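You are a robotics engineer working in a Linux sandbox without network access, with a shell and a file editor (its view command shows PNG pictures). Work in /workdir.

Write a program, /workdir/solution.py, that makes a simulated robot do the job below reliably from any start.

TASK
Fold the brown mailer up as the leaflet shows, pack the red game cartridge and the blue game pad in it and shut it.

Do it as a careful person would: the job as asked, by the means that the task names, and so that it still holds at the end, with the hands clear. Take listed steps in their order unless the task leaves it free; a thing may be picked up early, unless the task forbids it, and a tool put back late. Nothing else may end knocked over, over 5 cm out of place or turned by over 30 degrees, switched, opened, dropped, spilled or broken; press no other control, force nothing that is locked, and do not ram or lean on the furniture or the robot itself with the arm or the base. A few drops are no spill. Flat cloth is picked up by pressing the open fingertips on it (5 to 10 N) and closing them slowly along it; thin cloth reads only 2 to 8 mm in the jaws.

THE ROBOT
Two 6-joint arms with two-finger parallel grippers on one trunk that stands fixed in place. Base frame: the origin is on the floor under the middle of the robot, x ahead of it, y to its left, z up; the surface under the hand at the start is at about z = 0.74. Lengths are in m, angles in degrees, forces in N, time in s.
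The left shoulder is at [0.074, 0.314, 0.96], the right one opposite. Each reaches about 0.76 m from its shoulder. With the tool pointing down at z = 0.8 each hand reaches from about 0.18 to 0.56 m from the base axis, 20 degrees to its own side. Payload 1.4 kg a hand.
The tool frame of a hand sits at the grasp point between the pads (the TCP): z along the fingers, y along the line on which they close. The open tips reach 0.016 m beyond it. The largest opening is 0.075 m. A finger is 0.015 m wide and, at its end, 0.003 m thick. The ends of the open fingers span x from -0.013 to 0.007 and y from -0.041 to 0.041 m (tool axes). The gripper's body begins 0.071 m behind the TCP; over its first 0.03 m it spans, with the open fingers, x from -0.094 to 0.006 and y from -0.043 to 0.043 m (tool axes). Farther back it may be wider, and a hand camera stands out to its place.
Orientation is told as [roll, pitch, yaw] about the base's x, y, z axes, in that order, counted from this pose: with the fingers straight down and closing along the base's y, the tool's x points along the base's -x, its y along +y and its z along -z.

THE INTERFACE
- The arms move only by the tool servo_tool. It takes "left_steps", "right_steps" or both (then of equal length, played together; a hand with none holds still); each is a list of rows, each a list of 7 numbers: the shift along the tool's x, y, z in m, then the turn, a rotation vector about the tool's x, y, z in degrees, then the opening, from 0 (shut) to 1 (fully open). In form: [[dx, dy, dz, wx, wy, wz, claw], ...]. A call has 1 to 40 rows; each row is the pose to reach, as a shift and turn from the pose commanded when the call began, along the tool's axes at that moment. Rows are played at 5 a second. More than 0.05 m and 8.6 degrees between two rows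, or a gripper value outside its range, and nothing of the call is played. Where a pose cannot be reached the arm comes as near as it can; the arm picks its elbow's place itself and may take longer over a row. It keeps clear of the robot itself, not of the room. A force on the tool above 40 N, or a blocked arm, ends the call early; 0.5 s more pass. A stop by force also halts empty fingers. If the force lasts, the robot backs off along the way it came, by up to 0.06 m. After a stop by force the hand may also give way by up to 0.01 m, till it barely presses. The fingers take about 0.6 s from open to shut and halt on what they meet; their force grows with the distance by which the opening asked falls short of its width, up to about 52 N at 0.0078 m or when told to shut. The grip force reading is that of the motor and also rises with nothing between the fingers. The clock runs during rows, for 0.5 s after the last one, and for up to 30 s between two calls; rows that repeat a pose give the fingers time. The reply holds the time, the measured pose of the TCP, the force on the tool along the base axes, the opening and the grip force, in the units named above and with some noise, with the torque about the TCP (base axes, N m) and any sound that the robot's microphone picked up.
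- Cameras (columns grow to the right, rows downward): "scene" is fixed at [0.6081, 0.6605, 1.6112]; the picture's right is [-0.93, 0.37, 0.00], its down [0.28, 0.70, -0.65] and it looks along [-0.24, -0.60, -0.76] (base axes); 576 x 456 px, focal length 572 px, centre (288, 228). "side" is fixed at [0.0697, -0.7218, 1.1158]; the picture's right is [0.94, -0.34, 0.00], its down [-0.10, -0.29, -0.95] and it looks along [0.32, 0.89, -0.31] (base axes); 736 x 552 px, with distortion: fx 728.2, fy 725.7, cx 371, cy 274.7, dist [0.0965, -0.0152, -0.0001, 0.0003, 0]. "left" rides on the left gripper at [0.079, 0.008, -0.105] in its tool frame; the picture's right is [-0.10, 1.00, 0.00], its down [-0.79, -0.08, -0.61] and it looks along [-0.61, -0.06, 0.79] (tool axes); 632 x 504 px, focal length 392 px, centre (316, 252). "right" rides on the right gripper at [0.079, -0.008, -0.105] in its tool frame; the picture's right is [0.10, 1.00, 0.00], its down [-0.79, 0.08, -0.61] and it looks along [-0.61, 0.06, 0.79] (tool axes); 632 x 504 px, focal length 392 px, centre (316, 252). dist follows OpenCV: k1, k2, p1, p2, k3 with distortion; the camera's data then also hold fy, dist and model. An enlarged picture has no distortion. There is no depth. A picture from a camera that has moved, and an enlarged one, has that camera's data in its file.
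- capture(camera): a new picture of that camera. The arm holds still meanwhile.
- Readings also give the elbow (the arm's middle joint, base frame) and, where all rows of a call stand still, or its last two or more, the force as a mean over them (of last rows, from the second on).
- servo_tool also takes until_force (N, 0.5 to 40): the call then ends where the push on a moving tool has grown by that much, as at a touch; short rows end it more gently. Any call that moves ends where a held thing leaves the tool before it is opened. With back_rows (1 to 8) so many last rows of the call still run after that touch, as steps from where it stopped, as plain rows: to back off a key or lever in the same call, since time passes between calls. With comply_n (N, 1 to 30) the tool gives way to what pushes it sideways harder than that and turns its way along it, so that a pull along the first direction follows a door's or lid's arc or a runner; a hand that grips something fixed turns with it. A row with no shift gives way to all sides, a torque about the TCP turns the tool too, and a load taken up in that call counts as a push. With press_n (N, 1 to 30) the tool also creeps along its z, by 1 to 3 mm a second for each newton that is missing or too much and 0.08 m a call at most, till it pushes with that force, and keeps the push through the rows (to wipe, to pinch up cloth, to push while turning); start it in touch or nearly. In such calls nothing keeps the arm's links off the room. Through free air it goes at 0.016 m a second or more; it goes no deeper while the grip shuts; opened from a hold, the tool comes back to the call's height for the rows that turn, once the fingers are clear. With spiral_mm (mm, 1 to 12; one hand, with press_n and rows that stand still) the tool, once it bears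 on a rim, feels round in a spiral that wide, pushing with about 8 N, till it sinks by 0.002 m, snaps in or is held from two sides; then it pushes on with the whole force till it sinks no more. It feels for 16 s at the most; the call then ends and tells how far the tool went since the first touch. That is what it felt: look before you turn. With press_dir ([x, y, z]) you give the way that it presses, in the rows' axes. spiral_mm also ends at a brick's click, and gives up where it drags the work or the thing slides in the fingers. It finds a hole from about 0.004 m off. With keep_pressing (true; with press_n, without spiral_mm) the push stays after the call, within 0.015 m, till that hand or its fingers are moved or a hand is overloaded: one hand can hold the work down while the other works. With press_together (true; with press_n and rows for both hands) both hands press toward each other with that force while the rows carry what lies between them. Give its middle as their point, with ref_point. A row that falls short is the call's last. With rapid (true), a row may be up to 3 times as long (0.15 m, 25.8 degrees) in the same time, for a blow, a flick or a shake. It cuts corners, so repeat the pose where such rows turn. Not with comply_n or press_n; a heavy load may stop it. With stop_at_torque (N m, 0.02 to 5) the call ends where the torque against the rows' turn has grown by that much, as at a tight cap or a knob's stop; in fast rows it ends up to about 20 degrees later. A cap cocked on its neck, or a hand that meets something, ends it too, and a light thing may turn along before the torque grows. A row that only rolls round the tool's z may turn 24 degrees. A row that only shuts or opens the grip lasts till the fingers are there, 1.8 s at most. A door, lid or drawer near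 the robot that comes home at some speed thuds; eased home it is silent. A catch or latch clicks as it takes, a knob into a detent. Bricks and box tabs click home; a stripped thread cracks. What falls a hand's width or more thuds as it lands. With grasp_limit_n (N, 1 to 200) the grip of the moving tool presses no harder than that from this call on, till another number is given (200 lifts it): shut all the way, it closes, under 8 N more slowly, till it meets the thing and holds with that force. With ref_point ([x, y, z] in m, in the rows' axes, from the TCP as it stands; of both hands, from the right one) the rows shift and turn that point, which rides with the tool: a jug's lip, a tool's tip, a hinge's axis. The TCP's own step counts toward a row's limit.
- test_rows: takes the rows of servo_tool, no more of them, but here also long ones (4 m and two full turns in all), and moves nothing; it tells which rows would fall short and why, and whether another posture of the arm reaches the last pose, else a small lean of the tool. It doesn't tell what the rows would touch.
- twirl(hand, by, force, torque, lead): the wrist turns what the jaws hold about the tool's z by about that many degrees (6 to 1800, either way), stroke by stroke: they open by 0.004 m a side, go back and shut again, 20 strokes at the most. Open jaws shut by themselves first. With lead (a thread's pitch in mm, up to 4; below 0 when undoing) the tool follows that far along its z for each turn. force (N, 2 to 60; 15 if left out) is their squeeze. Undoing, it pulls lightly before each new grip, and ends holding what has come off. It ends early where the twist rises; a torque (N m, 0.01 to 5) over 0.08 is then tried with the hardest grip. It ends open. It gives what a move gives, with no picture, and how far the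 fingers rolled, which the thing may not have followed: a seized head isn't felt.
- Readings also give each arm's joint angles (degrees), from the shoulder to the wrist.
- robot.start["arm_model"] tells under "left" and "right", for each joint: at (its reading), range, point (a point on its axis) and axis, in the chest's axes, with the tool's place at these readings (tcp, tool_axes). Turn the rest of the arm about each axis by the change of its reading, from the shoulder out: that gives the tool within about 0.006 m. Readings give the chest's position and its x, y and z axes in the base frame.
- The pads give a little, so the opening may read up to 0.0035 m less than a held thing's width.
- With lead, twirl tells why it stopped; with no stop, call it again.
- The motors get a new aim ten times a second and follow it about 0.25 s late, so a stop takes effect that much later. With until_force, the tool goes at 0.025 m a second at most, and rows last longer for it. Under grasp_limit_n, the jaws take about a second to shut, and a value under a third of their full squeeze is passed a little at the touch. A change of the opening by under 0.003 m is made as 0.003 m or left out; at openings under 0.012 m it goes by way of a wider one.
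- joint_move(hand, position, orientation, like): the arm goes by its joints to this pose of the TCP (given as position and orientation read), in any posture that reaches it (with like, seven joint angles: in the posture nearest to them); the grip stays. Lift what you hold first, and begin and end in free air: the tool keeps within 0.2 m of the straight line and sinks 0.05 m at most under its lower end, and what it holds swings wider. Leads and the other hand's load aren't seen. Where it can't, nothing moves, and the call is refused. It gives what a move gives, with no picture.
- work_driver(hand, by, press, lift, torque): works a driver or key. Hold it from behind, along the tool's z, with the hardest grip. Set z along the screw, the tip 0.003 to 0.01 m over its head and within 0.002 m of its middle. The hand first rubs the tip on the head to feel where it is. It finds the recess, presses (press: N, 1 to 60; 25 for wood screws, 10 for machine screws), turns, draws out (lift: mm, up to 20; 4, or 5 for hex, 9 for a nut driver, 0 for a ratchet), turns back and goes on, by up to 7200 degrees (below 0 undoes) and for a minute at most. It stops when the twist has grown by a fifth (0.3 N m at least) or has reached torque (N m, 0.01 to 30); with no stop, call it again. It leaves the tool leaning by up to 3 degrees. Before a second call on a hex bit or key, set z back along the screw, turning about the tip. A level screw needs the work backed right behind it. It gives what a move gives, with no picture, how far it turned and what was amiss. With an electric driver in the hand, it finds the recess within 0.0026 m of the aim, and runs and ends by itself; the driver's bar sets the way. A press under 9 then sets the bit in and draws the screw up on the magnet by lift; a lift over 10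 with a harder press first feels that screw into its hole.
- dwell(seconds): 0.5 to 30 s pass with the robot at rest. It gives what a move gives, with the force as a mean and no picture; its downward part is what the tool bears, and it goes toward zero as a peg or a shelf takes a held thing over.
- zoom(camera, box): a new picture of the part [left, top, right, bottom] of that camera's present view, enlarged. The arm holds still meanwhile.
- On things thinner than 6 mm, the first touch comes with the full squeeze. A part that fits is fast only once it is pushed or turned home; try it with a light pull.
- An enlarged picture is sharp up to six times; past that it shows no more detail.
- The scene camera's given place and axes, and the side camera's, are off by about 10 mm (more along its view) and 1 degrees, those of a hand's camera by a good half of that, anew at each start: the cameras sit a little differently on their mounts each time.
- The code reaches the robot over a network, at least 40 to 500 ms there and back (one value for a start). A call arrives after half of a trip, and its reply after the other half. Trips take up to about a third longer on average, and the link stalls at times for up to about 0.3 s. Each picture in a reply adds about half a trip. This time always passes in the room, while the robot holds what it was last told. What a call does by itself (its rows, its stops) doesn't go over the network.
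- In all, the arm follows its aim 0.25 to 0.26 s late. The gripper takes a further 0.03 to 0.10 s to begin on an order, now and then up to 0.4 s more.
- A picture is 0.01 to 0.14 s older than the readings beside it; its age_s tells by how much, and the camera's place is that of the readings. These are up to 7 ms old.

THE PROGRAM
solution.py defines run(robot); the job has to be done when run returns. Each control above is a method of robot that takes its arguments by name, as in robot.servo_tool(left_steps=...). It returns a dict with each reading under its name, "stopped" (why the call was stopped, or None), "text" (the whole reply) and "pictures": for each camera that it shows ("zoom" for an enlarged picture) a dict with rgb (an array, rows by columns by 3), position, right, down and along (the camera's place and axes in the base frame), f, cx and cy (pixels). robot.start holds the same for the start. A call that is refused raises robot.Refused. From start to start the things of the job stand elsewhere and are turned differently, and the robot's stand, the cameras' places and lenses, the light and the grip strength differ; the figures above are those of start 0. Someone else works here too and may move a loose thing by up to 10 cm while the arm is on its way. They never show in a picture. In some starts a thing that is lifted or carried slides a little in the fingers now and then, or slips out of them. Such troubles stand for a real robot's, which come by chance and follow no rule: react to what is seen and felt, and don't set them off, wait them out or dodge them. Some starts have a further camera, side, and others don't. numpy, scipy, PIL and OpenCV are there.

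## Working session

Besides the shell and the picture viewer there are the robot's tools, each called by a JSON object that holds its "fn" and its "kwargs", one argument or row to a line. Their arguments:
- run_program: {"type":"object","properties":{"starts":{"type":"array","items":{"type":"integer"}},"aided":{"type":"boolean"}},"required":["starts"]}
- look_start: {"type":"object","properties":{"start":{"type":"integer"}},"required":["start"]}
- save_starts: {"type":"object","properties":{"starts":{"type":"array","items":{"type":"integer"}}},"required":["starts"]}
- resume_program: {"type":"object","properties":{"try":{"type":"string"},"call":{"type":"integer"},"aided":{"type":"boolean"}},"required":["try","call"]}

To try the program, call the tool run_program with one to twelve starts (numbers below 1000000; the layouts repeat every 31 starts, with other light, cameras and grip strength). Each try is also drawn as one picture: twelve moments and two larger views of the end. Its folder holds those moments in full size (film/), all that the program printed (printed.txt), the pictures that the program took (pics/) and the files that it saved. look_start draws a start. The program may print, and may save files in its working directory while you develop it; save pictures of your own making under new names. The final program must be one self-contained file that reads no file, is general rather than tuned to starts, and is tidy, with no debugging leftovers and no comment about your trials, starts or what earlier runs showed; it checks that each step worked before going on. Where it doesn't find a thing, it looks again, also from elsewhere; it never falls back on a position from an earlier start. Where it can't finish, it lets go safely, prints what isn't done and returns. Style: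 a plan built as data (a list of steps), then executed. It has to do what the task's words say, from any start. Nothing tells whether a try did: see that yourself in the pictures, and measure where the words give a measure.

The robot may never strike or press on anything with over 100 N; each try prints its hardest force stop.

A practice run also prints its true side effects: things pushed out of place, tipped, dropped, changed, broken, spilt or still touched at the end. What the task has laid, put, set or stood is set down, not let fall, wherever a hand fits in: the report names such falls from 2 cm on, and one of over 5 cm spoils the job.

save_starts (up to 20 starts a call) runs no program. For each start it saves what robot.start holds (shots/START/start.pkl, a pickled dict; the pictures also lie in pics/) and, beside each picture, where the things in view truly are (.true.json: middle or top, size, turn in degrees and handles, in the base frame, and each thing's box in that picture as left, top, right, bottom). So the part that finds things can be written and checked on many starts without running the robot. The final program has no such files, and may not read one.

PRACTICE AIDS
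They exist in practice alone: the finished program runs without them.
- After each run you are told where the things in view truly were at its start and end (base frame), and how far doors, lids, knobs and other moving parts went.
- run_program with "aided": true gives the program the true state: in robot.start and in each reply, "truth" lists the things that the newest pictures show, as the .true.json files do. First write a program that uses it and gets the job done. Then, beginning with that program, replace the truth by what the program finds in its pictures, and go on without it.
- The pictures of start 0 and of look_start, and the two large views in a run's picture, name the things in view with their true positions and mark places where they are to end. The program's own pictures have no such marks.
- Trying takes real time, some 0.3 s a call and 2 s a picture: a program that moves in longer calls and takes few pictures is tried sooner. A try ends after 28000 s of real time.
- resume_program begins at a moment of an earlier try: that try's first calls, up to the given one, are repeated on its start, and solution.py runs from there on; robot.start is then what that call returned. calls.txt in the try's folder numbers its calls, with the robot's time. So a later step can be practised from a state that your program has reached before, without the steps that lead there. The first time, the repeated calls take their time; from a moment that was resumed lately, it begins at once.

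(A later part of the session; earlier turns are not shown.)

```bash
cd /workdir; cat src/c_see.py src/d_belief.py
```

```text
from b_model import *

# ---------------------------------------------------------------- seeing


def camera_pose(picture):
    """The camera's pose as the robot tells it."""
    u, _, v = np.linalg.svd(np.array([picture["right"], picture["down"], picture["along"]]).T)
    m = shift(*np.multiply(picture["position"], 1000))
    m[:3, :3] = u @ v
    return m


def pixels(picture, points):
    """Pixel places of points that are given in the camera's frame."""
    depth = np.maximum(points[..., 2:], 1.0)
    return points[..., :2] / depth * picture["f"] + (picture["cx"] - 0.5, picture["cy"] - 0.5)


def sample(image, where):
    return cv2.remap(image, where.astype(np.float32), None, cv2.INTER_LINEAR, borderMode=cv2.BORDER_REPLICATE)


def ball_mask(picture, camera, balls, margin):
    """The part of a picture that is covered by balls."""
    mask = np.zeros(picture["rgb"].shape[:2], np.uint8)
    points = place(inverse(camera), balls[:, :3])
    for point, radius in zip(points, balls[:, 3]):
        if point[2] > 30 and norm(point[:2]) < 1.3 * point[2] + radius:
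            cv2.circle(mask, pixels(picture, point).astype(int).tolist(), int((radius + margin) * picture["f"] / point[2]), 1, -1)
    return mask > 0


def grown(mask, size):
    return cv2.dilate(mask.astype(np.uint8), np.ones((2 * size + 1,) * 2)) > 0


def robot_mask(rgb):
    """The robot's hands and the floor: large, dark and without colour."""
    level = np.percentile(rgb.max(2), 85)
    dark = (rgb.max(2) < 0.42 * level) & (abs(rgb[..., 0] - rgb[..., 2]) < 0.2 * rgb[..., 0] + 3)
    return grown(~grown(~dark, 4), 9)


def silhouette(picture, views, scale=1):
    """The part of a picture that the mailer covers; views take its panels into the camera's frame."""
    mask = np.zeros(np.array(picture["rgb"].shape[:2]) // scale, np.float32)
    for view, corners in zip(views, CORNERS):
        at = ((pixels(picture, place(view, corners)) + 0.5) / scale - 0.5).clip(-3000, 3000)
        cv2.fillConvexPoly(mask, cv2.convexHull(np.int32(at * 8)), 1, shift=3)
    return mask


def colour_cast(picture):
    """Logarithm of red over blue on the grey table, from a picture that shows much of it."""
    rgb = cv2.blur(picture["rgb"].astype(np.float32), (5, 5)) + 6
    level = rgb.max(2)
    return np.percentile(np.log(rgb[..., 0] / rgb[..., 2])[(level > 0.5 * np.percentile(level, 90)) & (level < 252)], 25)


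class View:
    """A picture, the pose of its camera, and what its colours tell; arms marks where the robot is in front."""

    def __init__(self, picture, camera, cast, arms):
        self.picture, self.camera, self.arms = picture, camera, arms
        rgb = cv2.GaussianBlur(picture["rgb"].astype(np.float32), (0, 0), 0.9)
        self.logs = np.log(rgb + 6) - np.float32([cast / 2, 0, -cast / 2])
        self.shade = np.dstack([np.log(rgb.mean(2) + 12), 3 * (rgb[..., 0] - rgb[..., 2]) / (rgb[..., 0] + rgb[..., 2] + 24)])
        self.hidden = self.arms | robot_mask(rgb) | grown(self.tinted(CARTRIDGE) | self.tinted(PAD), 3)
        self.card = np.clip((self.logs[..., 0] - self.logs[..., 2] - 0.2) / 0.12, -1, 1) * ~self.hidden

    def tinted(self, item, least=0.55):
        return self.logs @ item.tint > least

    def project(self, points):
        return pixels(self.picture, place(inverse(self.camera), points))

    def on_plane(self, at, z=TABLE):
        """The points of a level plane that show at pixels."""
        rays = np.c_[(at - (self.picture["cx"], self.picture["cy"]) + 0.5) / self.picture["f"], np.ones(len(at))] @ self.camera[:3, :3].T
        return self.camera[:3, 3] + rays * (z - self.camera[2, 3]) / np.minimum(rays[:, 2:], -0.05)

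    def blobs(self, mask, reach):
        """The pixels of the largest parts of a mask that lie on the table in front of the robot."""
        _, labels, stats, middles = cv2.connectedComponentsWithStats(mask.astype(np.uint8))
        x, y, _ = self.on_plane(middles).T
        return [np.argwhere(labels == i)[:, ::-1] for i in np.argsort(-stats[:, 4])
                if i and stats[i, 4] > 60 and 150 < x[i] < 900 and abs(y[i]) < reach][:3]

    def find_item(self, item):
        """Pose of an item that lies on the table in view, or None. Glare next to its colour may be part of it."""
        ways, corners = np.array([(cos(a), sin(a)) for a in range(0, 360, 15)]).T, item_corners(item)
        for seed in self.blobs(self.tinted(item), 620):
            middle = self.on_plane(seed.mean(0)[None], TABLE + item.height / 2)[0]
            per_mm = self.picture["f"] / norm(middle - self.camera[:3, 3])
            near = np.zeros(self.card.shape, np.uint8)
            near = cv2.circle(near, seed.mean(0).astype(int).tolist(), int(item.length * per_mm), 1, -1) > 0
            glare = self.shade[..., 0] > np.percentile(self.shade[..., 0][near], 65) + 0.22
            for mask in (self.tinted(item, 0.25), self.tinted(item, 0.25) | glare):
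                labels = cv2.connectedComponents(np.uint8(~grown(~grown(near & mask, 2), 2)))[1]
                blob = np.argwhere(labels == labels[seed[0, 1], seed[0, 0]])[:, ::-1]
                middle, extent = self.on_plane(blob.mean(0)[None], TABLE + item.height / 2)[0], (blob @ ways).max(0)
                misfit = lambda p: np.r_[(self.project(place(lying(*p[:3]), corners)) @ ways).max(0) + p[3] - extent, p[3]]
                fit = min((least_squares(misfit, (*middle[:2], yaw, 0), loss="cauchy") for yaw in (0, 45, 90, 135)), key=lambda fit: fit.cost)
                self.last = np.percentile(abs(fit.fun), 85) / per_mm, fit.x[3] / per_mm  # dev
                self.fit = fit.x, blob  # dev
                if np.percentile(abs(fit.fun), 85) < 1 + 1.2 * per_mm and abs(fit.x[3]) < 1.5 + 1.5 * per_mm:
                    return lying(*fit.x[:3])
        return None

    def find_mailer(self, frames, yaws):
        """Place and heading at which panels with these frames best cover the brown of the picture, or None."""
        card, blobs = cv2.resize(self.card, None, fx=0.25, fy=0.25, interpolation=cv2.INTER_AREA), self.blobs(self.card > 0, 450)
        if not blobs:
            return None
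        cover = lambda p: silhouette(self.picture, inverse(self.camera) @ lying(*p) @ frames, 4)
        score = lambda p: (cover(p) * card).sum()

        def climb(pose, steps):
            for step in steps:
                for _ in range(6):
                    tried = pose + step * np.vstack([np.zeros(3), np.diag([1, 1, 0.4]), -np.diag([1, 1, 0.4])])
                    best = np.argmax([score(p) for p in tried])
                    pose = tried[best]
                    if not best:
                        break
            return pose

        middle = self.on_plane(blobs[0]).mean(0)
        offset = np.mean([place(frame, corners).mean(0) for frame, corners in zip(frames, CORNERS)], 0)
        poses = sorted((climb(np.r_[(middle - place(spin(2, yaw), offset))[:2], yaw], [24]) for yaw in yaws), key=score)
        pose = max((climb(pose, (12, 6, 3)) for pose in poses[-3:]), key=score)
        mask = cover(pose)
        covered = mask[(blobs[0][:, 1] // 4).clip(0, len(mask) - 1), blobs[0][:, 0] // 4].mean()
        self.last = covered, score(pose) / (mask * abs(card)).sum(), score(pose) / mask.sum()  # dev
        return pose if covered > 0.85 and score(pose) > 0.7 * (mask * abs(card)).sum() and score(pose) > 0.35 * mask.sum() else None

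    def table_edge(self):
        """How far from the robot the table begins: the place where the dark floor ends."""
        xs = np.arange(140, 460, 2.0)
        at = self.project(np.array([[(x, self.camera[1, 3] + y, TABLE) for y in range(-140, 141, 10)] for x in xs]))
        bright, free = sample(self.shade[..., 0], at), sample(np.float32(self.arms), at) < 0.5
        rise = np.array([np.percentile(np.r_[0, (far - near)[both]], 60) * (both.sum() > 6)
                         for near, far, both in zip(bright, bright[8:], free[:-8] & free[8:])])
        rise = np.convolve(rise, np.ones(5) / 5, "same")
        return xs[4 + rise.argmax()] if rise.max() > 0.45 else 165.0


# Rim points in a picture: their numbers, places, normals and weights, and whether they are on the mailer's outline.
Edges = namedtuple("Edges", "rims at normal share outer")


def rim_points(views, rims, beside=0.0):
    """Rim points in the camera's frame, for one set of views or for several."""
    frames = views[..., RIM_PANEL[rims], :3, :]
    return np.einsum("...nij,nj->...ni", frames[..., :3], RIM_POINT[rims] + beside) + frames[..., 3]


def rims_in_view(picture, views, angles, hidden, rims):
    """Those of the rim points that show in the picture."""
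    eyes = -np.einsum("pij,pi->pj", views[:, :3, :3], views[:, :3, 3])
    toward = unit(eyes[RIM_PANEL[rims]] - RIM_POINT[rims])
    face, cut = toward[:, 2] * np.sign(RIM_POINT[rims, 2]), (toward * RIM_OUT[rims]).sum(1)
    bend = np.abs(np.r_[0, angles])[np.maximum(RIM_PANEL, RIM_BEYOND)[rims]]
    rims = rims[np.where(RIM_BEYOND[rims] < 0, (face > 0.05) | (cut > 0.15), (bend > 35) & (RIM_POINT[rims, 2] < 0) & (face > 0.05))]
    points = rim_points(views, rims)
    at = pixels(picture, points)
    keep = (points[:, 2] > 50) & (at > 6).all(1) & (at < np.array(hidden.shape[::-1]) - 7).all(1)
    keep[keep] = ~hidden[at[keep, 1].astype(int), at[keep, 0].astype(int)]
    rims, rays, panels = rims[keep], np.einsum("ni,pij->pnj", points[keep], views[:, :3, :3]), np.arange(len(views))[:, None]
    part = (np.array([-0.4, 0.4])[:, None, None] * CARD - eyes[:, None, 2]) / (rays[..., 2] + 1e-9)
    hit = panel_at(eyes[:, None] + part[..., None] * rays) == panels
    return rims[~(hit & (part > 0) & (part < 0.995) & (RIM_PANEL[rims] != panels)).any((0, 1))]


def edges_of(picture, rims, views, cover=None):
    """Edges of rim points. With the part that the mailer covers, normals on its outline point outward."""
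    at = pixels(picture, rim_points(views, rims))
    along = pixels(picture, rim_points(views, rims, np.cross(RIM_OUT[rims], (0, 0, 1)))) - at
    normal, side = unit(along)[:, ::-1] * (1, -1), np.zeros(len(rims))
    if cover is not None:
        side = np.round(sample(cover, at[:, None] + normal[:, None] * [[-2], [2]]) @ (1, -1))
    return Edges(rims, at, normal * np.where(side < 0, -1, 1)[:, None], np.clip(norm(along) / 2, 0.1, 1), side != 0)


def edge_slopes(picture, edges, nudged):
    """How far each of the nudged views shifts the edges across, for a nudge of one."""
    return ((pixels(picture, rim_points(nudged, edges.rims)) - edges.at) * edges.normal).sum(2).T / 0.01


def across(edges, offsets):
    return edges.at[:, None] + offsets[:, None] * edges.normal[:, None]


def edge_strength(view, edges, offsets):
    """For each point, how clearly (0 to 1) an edge runs along it at each offset across it."""
    spots = across(edges, np.arange(offsets[0] - 1, offsets[-1] + 1.01, 0.5))
    along = (edges.normal[:, ::-1] * (1, -1))[:, None]
    profile = sum(sample(view.shade, spots + k * along) for k in (-3, -1.5, 0, 1.5, 3)) / 5
    rise = norm(profile[:, 4:] - profile[:, :-4])
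    return rise ** 2 / (rise ** 2 + 0.1 ** 2) * (sample(view.hidden.astype(np.float32), spots[:, 2:-2]) < 0.5)


def outline_strength(view, edges, offsets, width):
    """For each point, how clearly (0 to 1) card gives way to table at each offset across it."""
    n = int(2 * width)
    total = np.cumsum(sample(view.card, across(edges, np.arange(offsets[0] - n / 2, offsets[-1] + n / 2 + 0.01, 0.5))), axis=1)
    inside, outside = (total[:, n:-n] - total[:, :-2 * n]) / n, (total[:, 2 * n:] - total[:, n:-n]) / n
    return np.clip((inside - outside) / 2, 0, 1)


# Outline of one finger as its camera sees it, from the middle of its pad: ends, points, way out.
FINGER_EDGES = [((6, 2.85, 14), (6, 7.08, -10), 12, (0, 1, 0)), ((6.1, 8.99, -16), (6.1, 19.01, -40), 12, (0, 1, 0)),
                ((-8, -0.17, 12), (-20.43, 0, -2), 8, (0, -1, 0)), ((-20.43, 0, -2), (-45.61, 1.75, -30), 12, (0, -1, 0)),
                ((6, 0.6, 15.9), (6, 1.8, 15.9), 3, (0, 0, 1))]
CAMERA_MOUNT = {hand: np.array([[-0.0977 * s, -0.7872, -0.6091, 79.4], [0.9952, -0.0772 * s, -0.0598 * s, 7.8 * s],
                                [0, -0.6118, 0.7909, -104.8], [0, 0, 0, 1]]) for hand, s in SIDE.items()}


def fit_mount(picture, hand, opening):
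    """Where the hand's camera really sits on the tool, from the outline of the open fingers."""
    rows = [(np.add(a, (0, opening / 2, 0)) + np.subtract(b, a) * (k + 0.5) / n, unit(np.subtract(b, a)), out)
            for a, b, n, out in FINGER_EDGES for k in range(n)]
    points, along, out = (np.vstack([v, v * (1, -1, 1)]) for v in map(np.array, zip(*rows)))
    bright = cv2.GaussianBlur(np.log(picture["rgb"].max(2) + 25.0).astype(np.float32), (0, 0), 0.8)

    def seen(error, extra=0.0):
        return pixels(picture, place(inverse(CAMERA_MOUNT[hand] @ motion(error)), points + extra))

    error = np.zeros(6)
    normal = unit(seen(error, along) - seen(error))[:, ::-1] * (1, -1)
    normal *= np.sign((normal * (seen(error, out) - seen(error))).sum(1))[:, None]
    slopes = np.array([seen(step) - seen(error) for step in np.eye(6)])
    grid = np.mgrid[-12:12.1:1, -12:12.1:1, -16:16.1:2].reshape(3, -1).T
    tried = seen(error) + np.einsum("gk,knc->gnc", grid, slopes[:3])
    score = np.clip(sample(bright, tried + 2.5 * normal) - sample(bright, tried - 2.5 * normal), -0.3, 0.3).sum(1)
    error[:3] = grid[score.argmax()]
    prior = np.diag(1 / np.array([8, 8, 10, 0.3, 0.3, 0.3]) ** 2)
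    for reach in (7, 5, 3, 2, 2):
        offsets = np.arange(-reach, reach + 0.01, 0.25)
        spots = seen(error)[:, None] + offsets[:, None] * normal[:, None]
        rise = sample(bright, spots + 0.5 * normal[:, None]) - sample(bright, spots - 0.5 * normal[:, None])
        miss = offsets[rise.argmax(1)]
        weight = (rise.max(1) > 0.04) / (1 + (3 * miss / reach) ** 2) ** 2
        jac = np.array([((seen(error + step) - seen(error)) * normal).sum(1) for step in np.eye(6)]).T
        error = error + np.linalg.solve(jac.T * weight @ jac + prior, jac.T * weight @ miss - prior @ error)
    return CAMERA_MOUNT[hand] @ motion(error), np.mean((abs(miss) <= 0.75) & (weight > 0))
from c_see import *

# ---------------------------------------------------------------- what is known of the mailer and the arms

POSE, ANGLES, PLAY = slice(0, 6), slice(6, 22), slice(22, 28)
ARM = {"left": slice(28, 45), "right": slice(45, 62)}
ARM_SPREAD = [1.5, 1.0, 1.0, 2.5, 2.5, 2.5, 2, 2, 2, 0.3, 0.3, 0.6, 0.6, 0.6, 0.15, 0.15, 0.15]
JOINT_SAG = np.array([0, 0.04, 0.12, 0.35, 0.6, 0.6])
FITS = 0.65


def crease_index(crease):
    return ANGLES.start + CREASES.index(crease)


def gravity_sag(hand, q):
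    """How far the arm's own weight bends each joint beyond its reading."""
    frames = arm_frames(hand, q)
    spots = np.array([f[:3, 3] for f in frames[2:5]] + [place(frames[6], (-30, 0, -80))]) / 1000
    weights = np.outer([10.5, 6.4, 3.9, 6.9], (0, 0, -1))
    return JOINT_SAG * [np.cross(spots - f[:3, 3] / 1000, weights)[max(j - 2, 0) + (j > 1) - (j == 5):].sum(0) @ f[:3, axis]
                        for j, (f, (_, axis)) in enumerate(zip(frames, LINKS))]


class Belief:
    """Mean and covariance of the mailer's pose, its crease angles and the errors of both arms."""

    def __init__(self, mounts):
        self.mounts, self.nudged = mounts, None
        self.scans = {}  # dev
        self.x = np.zeros(62)
        self.cov = np.diag(np.r_[np.zeros(28), ARM_SPREAD, ARM_SPREAD] ** 2)

    def mailer(self, x=None):
        p = (self.x if x is None else x)[POSE]
        return shift(p[0], p[1], TABLE + p[3]) @ spin(2, p[2]) @ spin(0, p[4]) @ spin(1, p[5])

    def angle(self, crease):
        return self.x[crease_index(crease)]

    def doubt(self, crease):
        return np.sqrt(np.diag(self.cov)[crease_index(crease)])

    def _base_error(self, hand, x):
        return arm_base(hand) @ motion([*x[ARM[hand]][6:11], 0]) @ inverse(arm_base(hand))

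    def true_tool(self, hand, reading):
        q = joints_for(hand, reading)[0]
        return self._tool(hand, q + gravity_sag(hand, q), self.x)

    def _tool(self, hand, q, x):
        return self._base_error(hand, x) @ arm_frames(hand, q + x[ARM[hand]][:6] + x[PLAY])[-1]

    def _camera(self, hand, q, x):
        return self._tool(hand, q, x) @ self.mounts[hand] @ motion(x[ARM[hand]][11:])

    def command_for(self, hand, tool):
        """The reading at which the tool truly has this pose, and the room to the arm's limits there."""
        q = joints_for(hand, inverse(self._base_error(hand, self.x)) @ tool)[0]
        reading = arm_frames(hand, q - gravity_sag(hand, q) - self.x[ARM[hand]][:6])[-1]
        return reading, min(joints_for(hand, reading)[1], joints_for(hand, tool)[1])

    def loosen(self, index, spread, value=None):
        """Forget what was known of one number."""
        self.cov[index, :] = self.cov[:, index] = 0
        self.cov[index, index] = spread ** 2
        if value is not None:
            self.x[index] = value

    def expect(self, crease, angle, spread):
        self.loosen(crease_index(crease), spread, angle)

    def put(self, pose, distance, angle):
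        """Forget where the mailer was: it lies about at this place and heading."""
        for index, (value, spread) in enumerate(zip(pose, (distance, distance, angle))):
            self.loosen(index, spread, value)

    def jostle(self, distance, angle, bend=1.0):
        """The mailer may have shifted, turned and bent by about this much."""
        self.cov[:22, :22] += np.diag(np.r_[distance, distance, angle, 0, 0, 0, [bend] * len(CREASES)] ** 2)

    def _views(self, hand, q, x):
        """Poses that take each panel from the flat blank into the camera's frame."""
        return inverse(self._camera(hand, q, x)) @ self.mailer(x) @ panel_frames(x[ANGLES])

    def worth(self, picture, camera, hidden, wanted):
        """How well a picture from this camera pose would tell the wanted numbers of the state."""
        views = inverse(camera) @ self.mailer() @ panel_frames(self.x[ANGLES])
        rims = rims_in_view(picture, views, self.x[ANGLES], hidden, np.arange(0, len(RIM_PANEL), 3))
        if len(rims) < 20:
            return -np.inf
        if self.nudged is None or (self.nudged[0] != self.x).any():
            self.nudged = self.x.copy(), np.array([self.mailer(x) @ panel_frames(x[ANGLES]) for x in self.x + 0.01 * np.eye(62)[:22]])
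        edges = edges_of(picture, rims, views, silhouette(picture, views))
        jac = edge_slopes(picture, edges, inverse(camera) @ self.nudged[1])
        information = jac.T * (edges.share * np.where(edges.outer, 0.03, np.where(RIM_BEYOND[rims] < 0, 0.006, 0.003))) @ jac
        spread = np.maximum(np.diag(self.cov)[:22], 1e-4)
        spread[wanted] = np.maximum(spread[wanted], 25)
        return -np.log(np.diag(np.linalg.inv(information + np.diag(1 / spread)))[wanted] + 0.3).mean()

    def see(self, view, hand, reading, doubtful=()):
        """Fit the mailer to a view of a hand's camera; doubtful creases are tried at every angle.

        Gives the share of the outline that fits, or None if too little shows. A poor fit changes nothing."""
        q = joints_for(hand, reading)[0]
        q = q + gravity_sag(hand, q)
        for index in range(PLAY.start, PLAY.stop):
            self.loosen(index, 0.15, 0.0)
        before, guess = (self.x.copy(), self.cov.copy()), self.x.copy()
        if doubtful:
            sure = np.flatnonzero(~np.isin(RIM_PANEL, sum(map(carried_by, doubtful), [])))
            guess = self._fit(view, hand, q, guess, sure, (10, 5, 2.5, 0))[0]
            for crease in doubtful:
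                index = crease_index(crease)
                guess[index] = self._best_angle(view, hand, q, guess, crease)
                self.expect(crease, guess[index], 3)
        rims = np.arange(len(RIM_PANEL))
        x, cov, quality = self._fit(view, hand, q, guess, rims, (2.5, 0, 0, 0) if doubtful else (10, 5, 2.5, 0, 0, 0))
        for _ in range(2):
            if quality and quality < 0.92:
                again = self._fit(view, hand, q, x, rims, (20, 10, 5, 2.5, 0, 0, 0))
                if (again[2] or 0) < quality + 0.02:
                    break
                x, cov, quality = again
        self.x, self.cov = (x, cov) if quality and quality > FITS else before
        self.x[PLAY] = 0
        return quality

    def _best_angle(self, view, hand, q, x, crease):
        """The angle of a crease at which its panels best explain the brown and the edges of the picture."""
        index, x, scores = crease_index(crease), x.copy(), []
        own = np.flatnonzero(np.isin(RIM_PANEL, carried_by(crease)))
        angles, card = np.arange(-40, 141, 2.5), cv2.resize(view.card, None, fx=0.5, fy=0.5, interpolation=cv2.INTER_AREA)
        for x[index] in angles:
            views = self._views(hand, q, x)
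            rims = rims_in_view(view.picture, views, x[ANGLES], view.hidden, own)
            score = (silhouette(view.picture, views, 2) * card).sum() / 40
            if len(rims):
                edges = edges_of(view.picture, rims, views)
                score += edges.share @ (edge_strength(view, edges, np.arange(-2, 2.1, 0.5)).max(1) - 0.45)
            scores.append(score)
        unlikely = np.minimum((angles - self.x[index]) ** 2 / (self.cov[index, index] + 4), 10)
        self.scans[crease] = angles, np.array(scores), unlikely  # dev
        return angles[np.argmax(scores - unlikely)]

    def _fit(self, view, hand, q, guess, rims, blurs):
        """Mean, covariance and quality after these rims are laid on the picture's edges, from coarse to fine."""
        values, vectors = np.linalg.eigh(self.cov)
        vectors, sizes = vectors[:, values > 1e-8], np.sqrt(values[values > 1e-8])
        root, z = vectors * sizes, (guess - self.x) @ vectors / sizes
        own = np.r_[0:28, ARM[hand]]
        own = own[np.diag(self.cov)[own] > 1e-8]
        for blur in blurs:
            x = self.x + root @ z
            views = self._views(hand, q, x)
            shown = rims_in_view(view.picture, views, x[ANGLES], view.hidden, rims)
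            edges = len(shown) and edges_of(view.picture, shown, views, silhouette(view.picture, views))
            if not edges or edges.outer.sum() < 15:
                return guess, self.cov, None
            jac = edge_slopes(view.picture, edges, np.array([self._views(hand, q, x + 0.01 * np.eye(62)[i]) for i in own])) @ root[own]
            reach = 4 if not blur else int(min(7 * blur, 3 * norm(jac).max()) + 4)
            offsets = np.arange(-reach, reach + 0.01, 0.5)
            outline = outline_strength(view, edges, offsets, max(2 * blur, 3))
            if blur:
                z = self._scan(z, jac[edges.outer], (outline * edges.share[:, None])[edges.outer], offsets, blur)
            else:
                strength = edge_strength(view, edges, offsets) * np.where(edges.outer[:, None], np.clip(2 * outline, 0, 1), 0.6)
                z, information, found = self._settle(z, jac, strength, edges.share, offsets)
        self.last = dict(edges=edges, found=found, rims=shown, views=self._views(hand, q, self.x + root @ z))  # dev
        return self.x + root @ z, root @ np.linalg.solve(information, root.T), found[edges.outer].mean()

    @staticmethod
    def _scan(z, jac, strength, offsets, blur):
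        """Search along the ways in which the picture can differ most from what is expected."""
        ways = [way for way in np.linalg.eigh(jac.T @ jac)[1].T[::-1][:12] if np.percentile(abs(jac @ way), 98) > 0.4 * blur]
        rows, step = np.arange(len(jac)), np.zeros_like(z)
        for way in ways * 3:
            span = min(3.5, offsets[-1] / np.percentile(abs(jac @ way), 98))
            tried = step + np.linspace(-span, span, 41)[:, None] * way
            index = np.clip(np.round((tried @ jac.T - offsets[0]) * 2), 0, len(offsets) - 1).astype(int)
            step = tried[np.argmax(strength[rows, index].sum(1) - 0.5 * ((z + tried) ** 2).sum(1))]
        return z + step

    @staticmethod
    def _settle(z, jac, strength, share, offsets):
        """Least squares on the nearest edge to each rim point."""
        inner = strength[:, 1:-1]
        peaks = (inner >= strength[:, :-2]) & (inner > strength[:, 2:])
        best = np.argmax(inner * peaks * np.exp(-(offsets[1:-1] / 2.5) ** 2), axis=1) + 1
        rows = np.arange(len(best))
        before, top, after = (strength[rows, best + k] for k in (-1, 0, 1))
        miss = offsets[best] + 0.25 * np.clip((before - after) / (before - 2 * top + after - 1e-9), -1, 1)
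        step = np.zeros_like(z)
        for _ in range(4):
            weight = peaks[rows, best - 1] * (top > 0.15) * top * share / (1 + ((miss - jac @ step) / 1.5) ** 2) ** 2 / 2.5 ** 2
            information = jac.T * weight @ jac + np.eye(len(z))
            step = np.linalg.solve(information, jac.T * weight @ miss - z)
        return z + step, information, (weight > 0) & (abs(miss - jac @ step) < 2)
```

```bash
cd /workdir; cat src/e_hands.py src/f_job.py
```

```text
from d_belief import *

# ---------------------------------------------------------------- moving the hands

OPEN = 75.0
TIP = 16.0
# A finger in slices: place along the tool's z, how far it reaches along -x, and its thickness.
FINGER = [(14.5, -6, 3), (8, -12, 4), (0, -20, 5.5), (-10, -29, 7), (-22, -40, 12), (-36, -62, 17), (-50, -97, 22)]


STIFFNESS = np.radians([80, 80, 80, 10, 10, 10]) * 1000

# A point of a hand's path: its pose, its opening (None: as before) and the force that its tips are to exert there.
Stop = namedtuple("Stop", "pose grip push", defaults=(None, (0, 0, 0)))


class Trouble(Exception):
    """A step cannot be done."""


def tip_levers(hand, q):
    """For each joint, the torque that balances a unit force of the tips along x, y and z."""
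    frames = arm_frames(hand, q)
    tips = place(frames[-1], (0, 0, TIP))
    return np.array([np.cross(f[:3, axis], tips - f[:3, 3]) for f, (_, axis) in zip(frames, LINKS)])


def pushing(hand, command, force):
    """The command at which the soft joints hold the tips at this place against a force."""
    q = joints_for(hand, command)[0]
    return arm_frames(hand, q + tip_levers(hand, q) @ force * (1 / STIFFNESS + JOINT_SAG / 1000))[-1]


def _hand_balls():
    finger = [(x, t / 2, z, t / 2) for z, far, t in FINGER
              for x in np.linspace(6 - t / 2, far + t / 2, 2 + int(-far / 16))]
    body = [(x, y, -74, 13) for x in np.linspace(-86, -6, 5) for y in (-31, -15.5, 0, 15.5, 31)]
    body += [(-46, 0, z, 31) for z in (-112, -140, -166)]
    body += [(x, 0, -125, 12) for x in (0, 25, 50)] + [(85, 0, -120, 20)]
    return np.array(finger), np.array(body, float)


FINGER_BALLS, BODY_BALLS = _hand_balls()


def robot_balls(hand, tool, opening):
    """Balls (x, y, z, radius) that stand for a hand and its arm."""
    finger = FINGER_BALLS + (0, opening / 2, 0, 0)
    balls = np.vstack([finger, finger * (1, -1, 1, 1), BODY_BALLS])
    balls[:, :3] = place(tool, balls[:, :3])
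    frames = arm_frames(hand, joints_for(hand, tool)[0])
    elbow, wrist = place(frames[2], (0, 0, 60)), frames[3][:3, 3]
    arm = np.c_[np.vstack([np.linspace(elbow, wrist, 6), frames[4][:3, 3]]), (40, 40, 42, 46, 54, 60, 56)]
    return np.vstack([balls, arm])


def hand_mask(picture, mount, opening):
    """The part of its camera's picture that a hand covers."""
    slices = [[(x, opening / 2 + y, z) for x in (6, far) for y in (0, t)] for z, far, t in [(TIP, -6, 3), *FINGER]]
    parts = [np.array(a + b) * (1, side, 1) for a, b in zip(slices, slices[1:]) for side in (1, -1)]
    mask = np.zeros(picture["rgb"].shape[:2], np.uint8)
    for part in parts + [[(x, y, z) for x in (-5, -98) for y in (-45, 45) for z in (-58, -85)]]:
        cv2.fillConvexPoly(mask, cv2.convexHull(np.int32(pixels(picture, place(inverse(mount), part)))), 1)
    return grown(mask, 6)


def stand_gap(balls):
    """Least distance of balls from the robot's stand, a beam with a post under each shoulder."""
    x, y, z, radius = balls.T
    beam = np.hypot(np.maximum(x - 170, 0), np.maximum(z - 870, 0))
    post = np.hypot(np.maximum(np.hypot(x - 60, abs(y) - 300) - 60, 0), np.maximum(z - 1020, 0))
    return (np.minimum(beam, post) - radius).min()


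def _panel_sides():
    sides = np.tile([0, 0, 1e3], (len(PANELS), 16, 1))
    for i, (*_, outline) in enumerate(PANELS.values()):
        hull = cv2.convexHull(np.float32(outline))[:, 0]
        out = unit(np.roll(hull, -1, 0) - hull)[:, ::-1] * (1, -1)
        sides[i, :len(hull)] = np.c_[out, (out * hull).sum(1)]
    return sides


PANEL_SIDES = _panel_sides()


def panel_gaps(balls, panels):
    """Least distance of balls from each of the panels, which are given by their poses."""
    local = np.einsum("pji,pnj->pni", panels[:, :3, :3], balls[None, :, :3] - panels[:, None, :3, 3])
    beside = (np.einsum("pni,pki->pnk", local[..., :2], PANEL_SIDES[..., :2]) - PANEL_SIDES[:, None, :, 2]).max(2)
    return (np.hypot(np.maximum(beside, 0), local[..., 2]) - np.minimum(balls[:, 3], 42) - CARD / 2).min(1)


def ball_gap(a, b):
    return (norm(a[:, None, :3] - b[None, :, :3]) - a[:, None, 3] - b[None, :, 3]).min()


class Hands:
    """Moves the hands to true poses: the errors that the belief knows of are taken out of each command."""

    def __init__(self, robot, belief):
        self.robot, self.belief, self.reply, self.clicks = robot, belief, robot.start, 0
        self.sent = {hand: read_pose(self.reply, hand) for hand in HANDS}
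        self.grip = {hand: min(self.opening(hand), OPEN) for hand in HANDS}

    def opening(self, hand):
        return self.reply[hand + "_opening"] * 1000

    def reading(self, hand):
        return read_pose(self.reply, hand)

    def pose(self, hand):
        return self.belief.true_tool(hand, self.reading(hand))

    def bearing(self, hand):
        """The true pose of a hand that pushes on something, and the force of its tips."""
        q = joints_for(hand, self.reading(hand))[0]
        torques = (joints_for(hand, self.sent[hand])[0] - q) * STIFFNESS
        trust = 1 / np.array([4, 4, 4, 1, 1, 1])
        force = np.linalg.lstsq(tip_levers(hand, q) * trust[:, None], torques * trust, rcond=None)[0]
        return self.belief.true_tool(hand, arm_frames(hand, q - torques * JOINT_SAG / 1000)[-1]), force

    def aim(self, hand):
        return self.belief.true_tool(hand, self.sent[hand])

    def balls(self, hand):
        return robot_balls(hand, self.pose(hand), self.opening(hand))

    def room(self, hand, pose):
        """How far a pose is from the arm's limits and from the robot's stand."""
        return min(self.belief.command_for(hand, pose)[1], stand_gap(robot_balls(hand, pose, 50)))

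    def _commands(self, hand, stops):
        """The commanded pose and opening for each of the stops; a stop is a pose or a Stop."""
        commands, grip = [], self.grip[hand]
        for stop in stops:
            pose, opening, push = stop if isinstance(stop, Stop) else Stop(stop)
            grip = grip if opening is None else opening
            command, room = self.belief.command_for(hand, pose)
            command = pushing(hand, command, push)
            if min(room, joints_for(hand, command)[1]) < 0:
                raise Trouble(f"the {hand} hand cannot reach {np.round(pose[:3, 3])}")
            commands.append((command, grip))
        return commands

    def _rows(self, hand, commands, pace):
        """The way through commands in short steps."""
        rows, last, grip = [], self.sent[hand], self.grip[hand]
        for command, opening in commands:
            way = twist(inverse(last) @ command)
            count = int(max(norm(way[:3]) / pace, norm(way[3:]) / min(7.5, pace / 2), abs(opening - grip) / (2.5 * pace))) + 1
            rows += [(between(last, command, k / count), grip + (opening - grip) * k / count) for k in range(1, count + 1)]
            last, grip = command, opening
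        return rows

    def move(self, paths, pace=12.0, rest=1, **options):
        """Play paths for one hand or both; pace is in mm a row. Card that slips from the fingers does not end them."""
        commands = {hand: self._commands(hand, stops) for hand, stops in paths.items()}
        for _ in range(4):
            commands = self._play({hand: self._rows(hand, way, pace) for hand, way in commands.items()}, rest, options)
            if not commands:
                return
        raise Trouble("the fingers keep losing their hold")

    def _play(self, rows, rest, options):
        """Send rows to the robot. Gives what is left of them, for both hands, if the fingers lost hold of something."""
        count = max(map(len, rows.values())) + rest
        rows = {hand: (r + r[-1:] * count)[:count] for hand, r in rows.items()}
        for first in range(0, count, 40):
            steps = {hand + "_steps": [[*(twist(inverse(self.sent[hand]) @ command) / (1e3, 1e3, 1e3, 1, 1, 1)).tolist(),
                                        float(np.clip(grip / OPEN, 0, 1))] for command, grip in r[first:first + 40]]
                     for hand, r in rows.items()}
            self.hear(self.robot.servo_tool(**steps, **options))
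            stopped = self.reply["stopped"]
            if stopped:
                done = min(first + int((re.findall(r"row (\d+)", stopped) or [1])[0]), count) - 1
                left = {hand: rows[hand][done:] if hand in rows else [(self.sent[hand], self.grip[hand])] for hand in HANDS}
                self.sent = {hand: self.reading(hand) for hand in HANDS}
                self.grip = {hand: left[hand][0][1] for hand in HANDS}
                if "left the tool" not in stopped:
                    raise Trouble(stopped.split(";")[0])
                return left
            for hand, r in rows.items():
                self.sent[hand], self.grip[hand] = r[first:first + 40][-1]
            astray = [hand for hand in rows if hand + " hand out of reach" in self.reply["text"]
                      and norm((self._motor_aim(hand) - self.sent[hand])[:3, 3]) > 20]
            for hand in astray:
                self.sent[hand] = self._motor_aim(hand)
            if astray:
                raise Trouble(f"the {astray[0]} arm was in its own way")
        return None

    def hear(self, reply):
        self.reply = reply
        self.clicks += "click" in reply["text"]

    def wait(self, seconds):
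        self.hear(self.robot.dwell(seconds=seconds))

    def _motor_aim(self, hand):
        """The command that the motors really follow, told by their torques; the robot may have cut a move short."""
        q = joints_for(hand, self.reading(hand))[0]
        frames = arm_frames(hand, q)
        force, torque = np.array(self.reply[hand + "_contact_force"]), np.array(self.reply[hand + "_ft_torque"]) * 1000
        torques = [(np.cross((frames[-1] - f)[:3, 3], force) + torque) @ f[:3, axis] for f, (_, axis) in zip(frames, LINKS)]
        return arm_frames(hand, q - torques / STIFFNESS)[-1]

    def go(self, hand, *stops, **options):
        self.move({hand: stops}, **options)

    def set_grip(self, hand, opening, **options):
        self.go(hand, Stop(self.aim(hand), opening), **{"pace": 30, "rest": 3, **options})

    def settle(self, hand, pose, within=1.0, tries=3, most=25.0):
        """Lead the command past the pose until the soft arm has really got there."""
        for _ in range(tries):
            now, aim = self.pose(hand), self.aim(hand)
            if norm(pose[:3, 3] - now[:3, 3]) < within and norm(twist(inverse(now) @ pose)[3:]) < within:
                return
            lead = aim[:3, 3] - now[:3, 3]
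            aim[:3, :3] = pose[:3, :3] @ now[:3, :3].T @ aim[:3, :3]
            aim[:3, 3] = pose[:3, 3] + lead * min(1, most / (norm(lead) + 1e-6))
            self.go(hand, aim)

    def lead(self, hand, pose):
        """The shift and turn by which the command runs ahead of a pose that the hand has got to."""
        return self.aim(hand) @ inverse(pose)

    def snap(self, camera):
        return self.robot.capture(camera=camera)["pictures"][camera]
from e_hands import *

# ---------------------------------------------------------------- the job

ALONG_PANEL = np.array([[0, 0, -1, 0], [1, 0, 0, 0], [0, -1, 0, 0], [0, 0, 0, 1.0]])


def upright(spot, yaw=0.0, lean=0.0, toward=0.0):
    """Tool with its tips at a spot, fingers down, its body leaning toward a compass direction."""
    return shift(*spot) @ spin(2, toward) @ spin(1, lean) @ spin(2, yaw - toward) @ DOWN @ shift(z=-TIP)


def standing_by(hand):
    return upright((300, 330 * SIDE[hand], TABLE + 170))


def beside(crease, x, z, slope, camera, pitch=0.0, opening=0.0):
    """Tool with its outer fingertip at (x, z) of a crease's frame and its fingers rising from there at a slope.

    The camera is on the +y or -y side of that frame, and pitch leans the hand toward the camera."""
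    return (crease @ shift(x, 0, z) @ spin(1, -slope) @ ALONG_PANEL @ spin(2, 90 - 90 * camera)
            @ spin(1, -pitch) @ shift(0, -camera * opening / 2, -TIP))


def pointing(tips, back, camera):
    """Tool with its tips at a spot, its body in one direction from there and its camera about in another."""
    z = -unit(np.asarray(back, float))
    y = unit(np.cross(z, camera))
    pose = shift(*tips)
    pose[:3, :3] = np.c_[np.cross(y, z), y, z]
    return pose @ shift(z=-TIP)


def polar(radius, angle, outside=0.0):
    """A point of a panel that is folded by an angle, or that far outside of it, in the crease's frame."""
    return radius * cos(angle) + outside * sin(angle), radius * sin(angle) - outside * cos(angle)


class Shifted(Exception):
    """The mailer is not where the step took it to be."""


class Job:
    def __init__(self, robot):
        self.robot, self.casts, self.edge = robot, {}, 165.0
        self.hold, self.worker = None, "left"
        start = robot.start
        self.belief = Belief({hand: fit_mount(start["pictures"][hand], hand, start[hand + "_opening"] * 1000)[0]
                              for hand in HANDS})
        self.hands = Hands(robot, self.belief)

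    # ------------------------------------------------------------ places

    def panels(self, **changed):
        angles = [changed.get(crease, self.belief.angle(crease)) for crease in CREASES]
        return self.belief.mailer() @ panel_frames(angles)

    def crease(self, name, along=0.0, **changed):
        """Frame on a crease: x out along the unfolded panel, z to the inside; along is a place on the flat blank."""
        parent, (x, y), axis, _ = PANELS[name]
        origin = (along, y) if axis[0] else (x, along)
        return self.panels(**changed)[PANEL[parent]] @ shift(*origin) @ spin(2, atan2(axis[0], -axis[1]))

    def spot(self, x, y, z=0.0):
        return place(self.belief.mailer(), (x, y, z))

    def heading(self):
        return self.belief.x[2]

    @staticmethod
    def near_side(crease):
        """Which side of a crease's frame is toward the robot."""
        return -np.sign(crease[0, 1])

    def gap(self, hand, pose, opening, other=None, panels=None):
        """How far a hand at this pose keeps from the table, the leaflet behind it, the mailer and the other arm."""
        balls = robot_balls(hand, pose, opening)
        other = self.hands.balls(OTHER[hand]) if other is None else other
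        x, y, z, radius = (balls - (self.edge + 385, 0, TABLE, 0)).T
        return min((z - radius).min() - 8, (np.maximum(0.3 * z - x, abs(y) - 330) - radius).min(), ball_gap(balls, other),
                   panel_gaps(balls, self.panels() if panels is None else panels).min())

    # ------------------------------------------------------------ travelling

    def travel(self, hand, goal, opening=None):
        """Through free air to a pose, after the other hand has made way if it is free."""
        other = OTHER[hand]
        if not (self.hold and self.hold.hand == other):
            passing = [robot_balls(hand, pose, OPEN) for pose in self._leg(hand, self.hands.aim(hand), goal)]
            if ball_gap(np.vstack(passing), self.hands.balls(other)) < 70:
                self.go_round(other, standing_by(other))
        self.go_round(hand, goal, opening)

    def go_round(self, hand, goal, opening=None):
        """Through free air to a pose, by the shortest way that keeps clear."""
        ends = [Stop(self.hands.aim(hand), self.hands.grip[hand]), Stop(goal, self.hands.grip[hand] if opening is None else opening)]
        other, panels = self.hands.balls(OTHER[hand]), self.panels()
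        end_gaps = [self.gap(hand, pose, grip, other, panels) for pose, grip, _ in ends]
        end_room = min(1, *(self.hands.room(hand, end.pose) for end in ends))

        def spare(pose, grip, _):
            need = min(18, *(gap + 0.25 * norm(pose[:3, 3] - end.pose[:3, 3]) for gap, end in zip(end_gaps, ends)))
            return self.gap(hand, pose, grip, other, panels) - need if self.hands.room(hand, pose) >= end_room else -99

        nodes = ends + [Stop(way, grip) for pose, grip, _ in ends for far in (30, 80) for way in (pose @ shift(z=-far), shift(z=far) @ pose)]
        for count, slack in ((0, 2), (40, 2), (120, 10)):
            nodes = nodes[:10] + [node for node in self._waypoints(hand, ends, count) if spare(*node) > -slack]
            path = self._route(hand, nodes, lambda stop: spare(*stop) > -slack)
            if path:
                self.hands.go(hand, *path, pace=35)
                return
        raise Trouble(f"no free way for the {hand} hand")

    @staticmethod
    def _waypoints(hand, ends, count):
        """Poses scattered over the room between and above two ends."""
        chance = np.random.default_rng(0)
        for _ in range(count):
            part = chance.uniform()
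            pose = arm_frames(hand, sum(w * joints_for(hand, end.pose)[0] for w, end in zip((1 - part, part), ends)))[-1]
            spot = ends[0].pose[:3, 3] * (1 - part) + ends[1].pose[:3, 3] * part + chance.uniform((-130, -110, 10), (60, 110, 190))
            pose = spin(2, joints_for(hand, pose)[0][0]) @ spin(1, chance.uniform(-45, 5)) @ spin(2, -joints_for(hand, pose)[0][0]) @ pose
            pose[:3, 3] = spot
            yield Stop(pose, ends[1].grip)

    def _route(self, hand, nodes, clear):
        """The shortest clear chain of legs from the first node to the second."""
        cost = np.array([[25 + norm(twist(inverse(a.pose) @ b.pose) * (1, 1, 1, 2, 2, 2)) for b in nodes] for a in nodes])
        legs = {}
        for _ in range(150):
            length, before = dijkstra(cost, indices=0, return_predecessors=True)
            if np.isinf(length[1]):
                break
            chain = [1]
            while chain[0]:
                chain.insert(0, before[chain[0]])
            for a, b in zip(chain, chain[1:]):
                if (a, b) not in legs:
                    poses = self._leg(hand, nodes[a].pose, nodes[b].pose)
                    legs[a, b] = list(map(Stop, poses, np.linspace(nodes[a].grip, nodes[b].grip, len(poses) + 1)[1:]))
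                    if not all(map(clear, legs[a, b][::-1])):
                        cost[a, b] = np.inf
                        break
            else:
                return [stop for leg in zip(chain, chain[1:]) for stop in legs[leg]]
        return None

    @staticmethod
    def _leg(hand, a, b):
        """Poses from a to b: the tips on a straight line, the hand turning as its joints would."""
        (qa, _), (qb, _) = joints_for(hand, a), joints_for(hand, b)
        count = int(np.ceil(max(norm(b[:3, 3] - a[:3, 3]) / 25, norm(twist(inverse(a) @ b)[3:]) / 6) - 1e-3))
        poses = []
        for part in np.arange(1, count + 1) / max(count, 1):
            pose = arm_frames(hand, qa + (qb - qa) * part)[-1]
            pose[:3, 3] = a[:3, 3] + (b[:3, 3] - a[:3, 3]) * part
            poses.append(pose)
        return poses[:-1] + [b]

    def stand_by(self, hand):
        if norm(twist(inverse(self.hands.aim(hand)) @ standing_by(hand))) > 25:
            self.travel(hand, standing_by(hand))

    # ------------------------------------------------------------ looking

    def camera(self, hand, pose=None):
        return (self.hands.pose(hand) if pose is None else pose) @ self.belief.mounts[hand]

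    def view(self, camera):
        picture, hands = self.hands.snap(camera), self.hands
        if camera in HANDS:
            pose = self.camera(camera)
            arms = (ball_mask(picture, pose, hands.balls(OTHER[camera]), 8)
                    | hand_mask(picture, self.belief.mounts[camera], hands.opening(camera)))
        else:
            pose = camera_pose(picture)
            arms = ball_mask(picture, pose, np.vstack([hands.balls(hand) for hand in HANDS]), 8)
        return View(picture, pose, self.casts.setdefault(camera, colour_cast(picture)), arms)

    def glance(self, hand, doubtful=()):
        """Take a picture from where the hand is and fit the mailer to it."""
        return self.belief.see(self.view(hand), hand, self.hands.reading(hand), doubtful)

    def viewpoints(self, hand, target, distances=(220, 280)):
        """Poses of the tool from which its camera has a target in the free, upper part of its picture."""
        toward_base = atan2(*(arm_base(hand)[:3, 3] - target)[1::-1])
        to_tool = spin(0, -13) @ inverse(self.belief.mounts[hand])
        for distance in distances:
            for rise, count in ((80, 6), (60, 10), (42, 12), (25, 12)):
                for bearing in toward_base + np.arange(count) * 360 / count:
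                    for roll in (0, 50, -50):
                        pose = (shift(*target) @ spin(2, bearing) @ spin(1, -rise) @ shift(distance) @ spin(1, -90)
                                @ spin(2, -90 + roll) @ to_tool)
                        if self.hands.room(hand, pose) > 6:
                            yield pose

    def overlook(self, hand, target, distance=340):
        """A view of a place from as steeply above it as the arm can get."""
        for pose in self.viewpoints(hand, np.array(target), (distance,)):
            if self.gap(hand, pose, OPEN, robot_balls(OTHER[hand], standing_by(OTHER[hand]), OPEN)) > 25:
                self.travel(hand, pose, OPEN)
                break
        return self.view(hand)

    def overviews(self, hands, spots):
        """Views of the table, one after the other: by the scene camera, and by the hands at spots on their side."""
        yield self.view("scene")
        for hand in hands:
            for x, y in spots:
                yield self.overlook(hand, (x, y * SIDE[hand], TABLE))
            self.stand_by(hand)
            yield self.view("scene")

    def find_mailer(self, hand):
        """Search the table for the mailer, and make sure of it with a hand's camera."""
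        self.stand_by(OTHER[hand])
        self.stand_by(hand)
        for view in self.overviews([hand, OTHER[hand]], ((420, 0), (420, 160), (560, 60))):
            pose = view.find_mailer(panel_frames(self.belief.x[ANGLES]), range(0, 360, 20))
            if pose is not None:
                known = self.belief.x[:3].copy()
                self.belief.put(pose, 20, 3)
                self.take_viewpoint(hand, (), ())
                if (self.glance(hand) or 0) > FITS:
                    return
                self.belief.put(known, 20, 3)
        raise Trouble("the mailer is nowhere to be seen")

    def take_viewpoint(self, hand, creases, unlike):
        """Go where the named creases, or else the mailer's place, show best; not near the places of earlier pictures."""
        wanted = [crease_index(crease) for crease in creases] or [0, 1, 2]
        panels, other = self.panels(), self.hands.balls(OTHER[hand])
        target = np.mean([place(panels[PANEL[name]], CORNERS[PANEL[name]].mean(0)) for name in creases or ["base"]], 0)
        lens, now, best = self.robot.start["pictures"][hand], self.hands.aim(hand), []
        own = hand_mask(lens, self.belief.mounts[hand], OPEN)
        for pose in self.viewpoints(hand, target):
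            camera = self.camera(hand, pose)
            if self.gap(hand, pose, OPEN, other, panels) > 25 and all(norm(camera[:3, 3] - spot) > 90 for spot in unlike):
                effort = norm(joints_for(hand, pose)[0] - joints_for(hand, now)[0]) / 400
                best.append((self.belief.worth(lens, camera, own | ball_mask(lens, camera, other, 8), wanted) - effort, pose))
        if not best:
            raise Trouble("there is no place to look from")
        self.travel(hand, max(best, key=lambda view: view[0])[1], OPEN)

    def look(self, hand, creases=(), unlike=()):
        """Look at the mailer until a picture fits, doubting more each time. Gives the place of the camera."""
        unlike = list(unlike)
        for attempt in range(4):
            if attempt == 2 and not self.hold:
                self.find_mailer(hand)
            elif attempt:
                self.belief.jostle(12, 5, 4)
            self.take_viewpoint(hand, creases, unlike)
            unlike.append(self.camera(hand)[:3, 3])
            if (self.glance(hand, creases if attempt < 3 else CREASES) or 0) > FITS:
                return unlike[-1]
        raise Trouble("the mailer does not look as it should")

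    def check(self, wanted):
        """Make sure that creases are folded to within their ranges; a doubtful picture calls for another."""
        hand, places, failed = OTHER[self.hold.hand] if self.hold else self.worker, [], False
        for _ in range(3):
            places.append(self.look(hand, list(wanted), places))
            wrong = [name for name, (least, most) in wanted.items() if not least <= self.belief.angle(name) <= most]
            if wrong and failed:
                break
            if not wrong and all(self.belief.doubt(name) < 2.4 for name in wanted):
                return
            failed = bool(wrong)
        if wrong:
            raise Trouble(f"the {wrong[0]} stands at {self.belief.angle(wrong[0]):.0f} degrees")

    def survey(self):
        """Find the table's edge and the mailer, and learn the errors of both arms from it."""
        edges = []
        for hand in HANDS:
            self.stand_by(hand)
        for hand in HANDS:
            self.travel(hand, upright((250, 210 * SIDE[hand], TABLE + 220)), OPEN)
            edges.append(self.view(hand).table_edge())
        self.edge = max(edges)
        self.find_mailer("left")
        self.look("left", unlike=[self.camera("left")[:3, 3]])
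        self.stand_by("left")
        self.look("right", unlike=[self.look("right")])
        self.stand_by("right")
```

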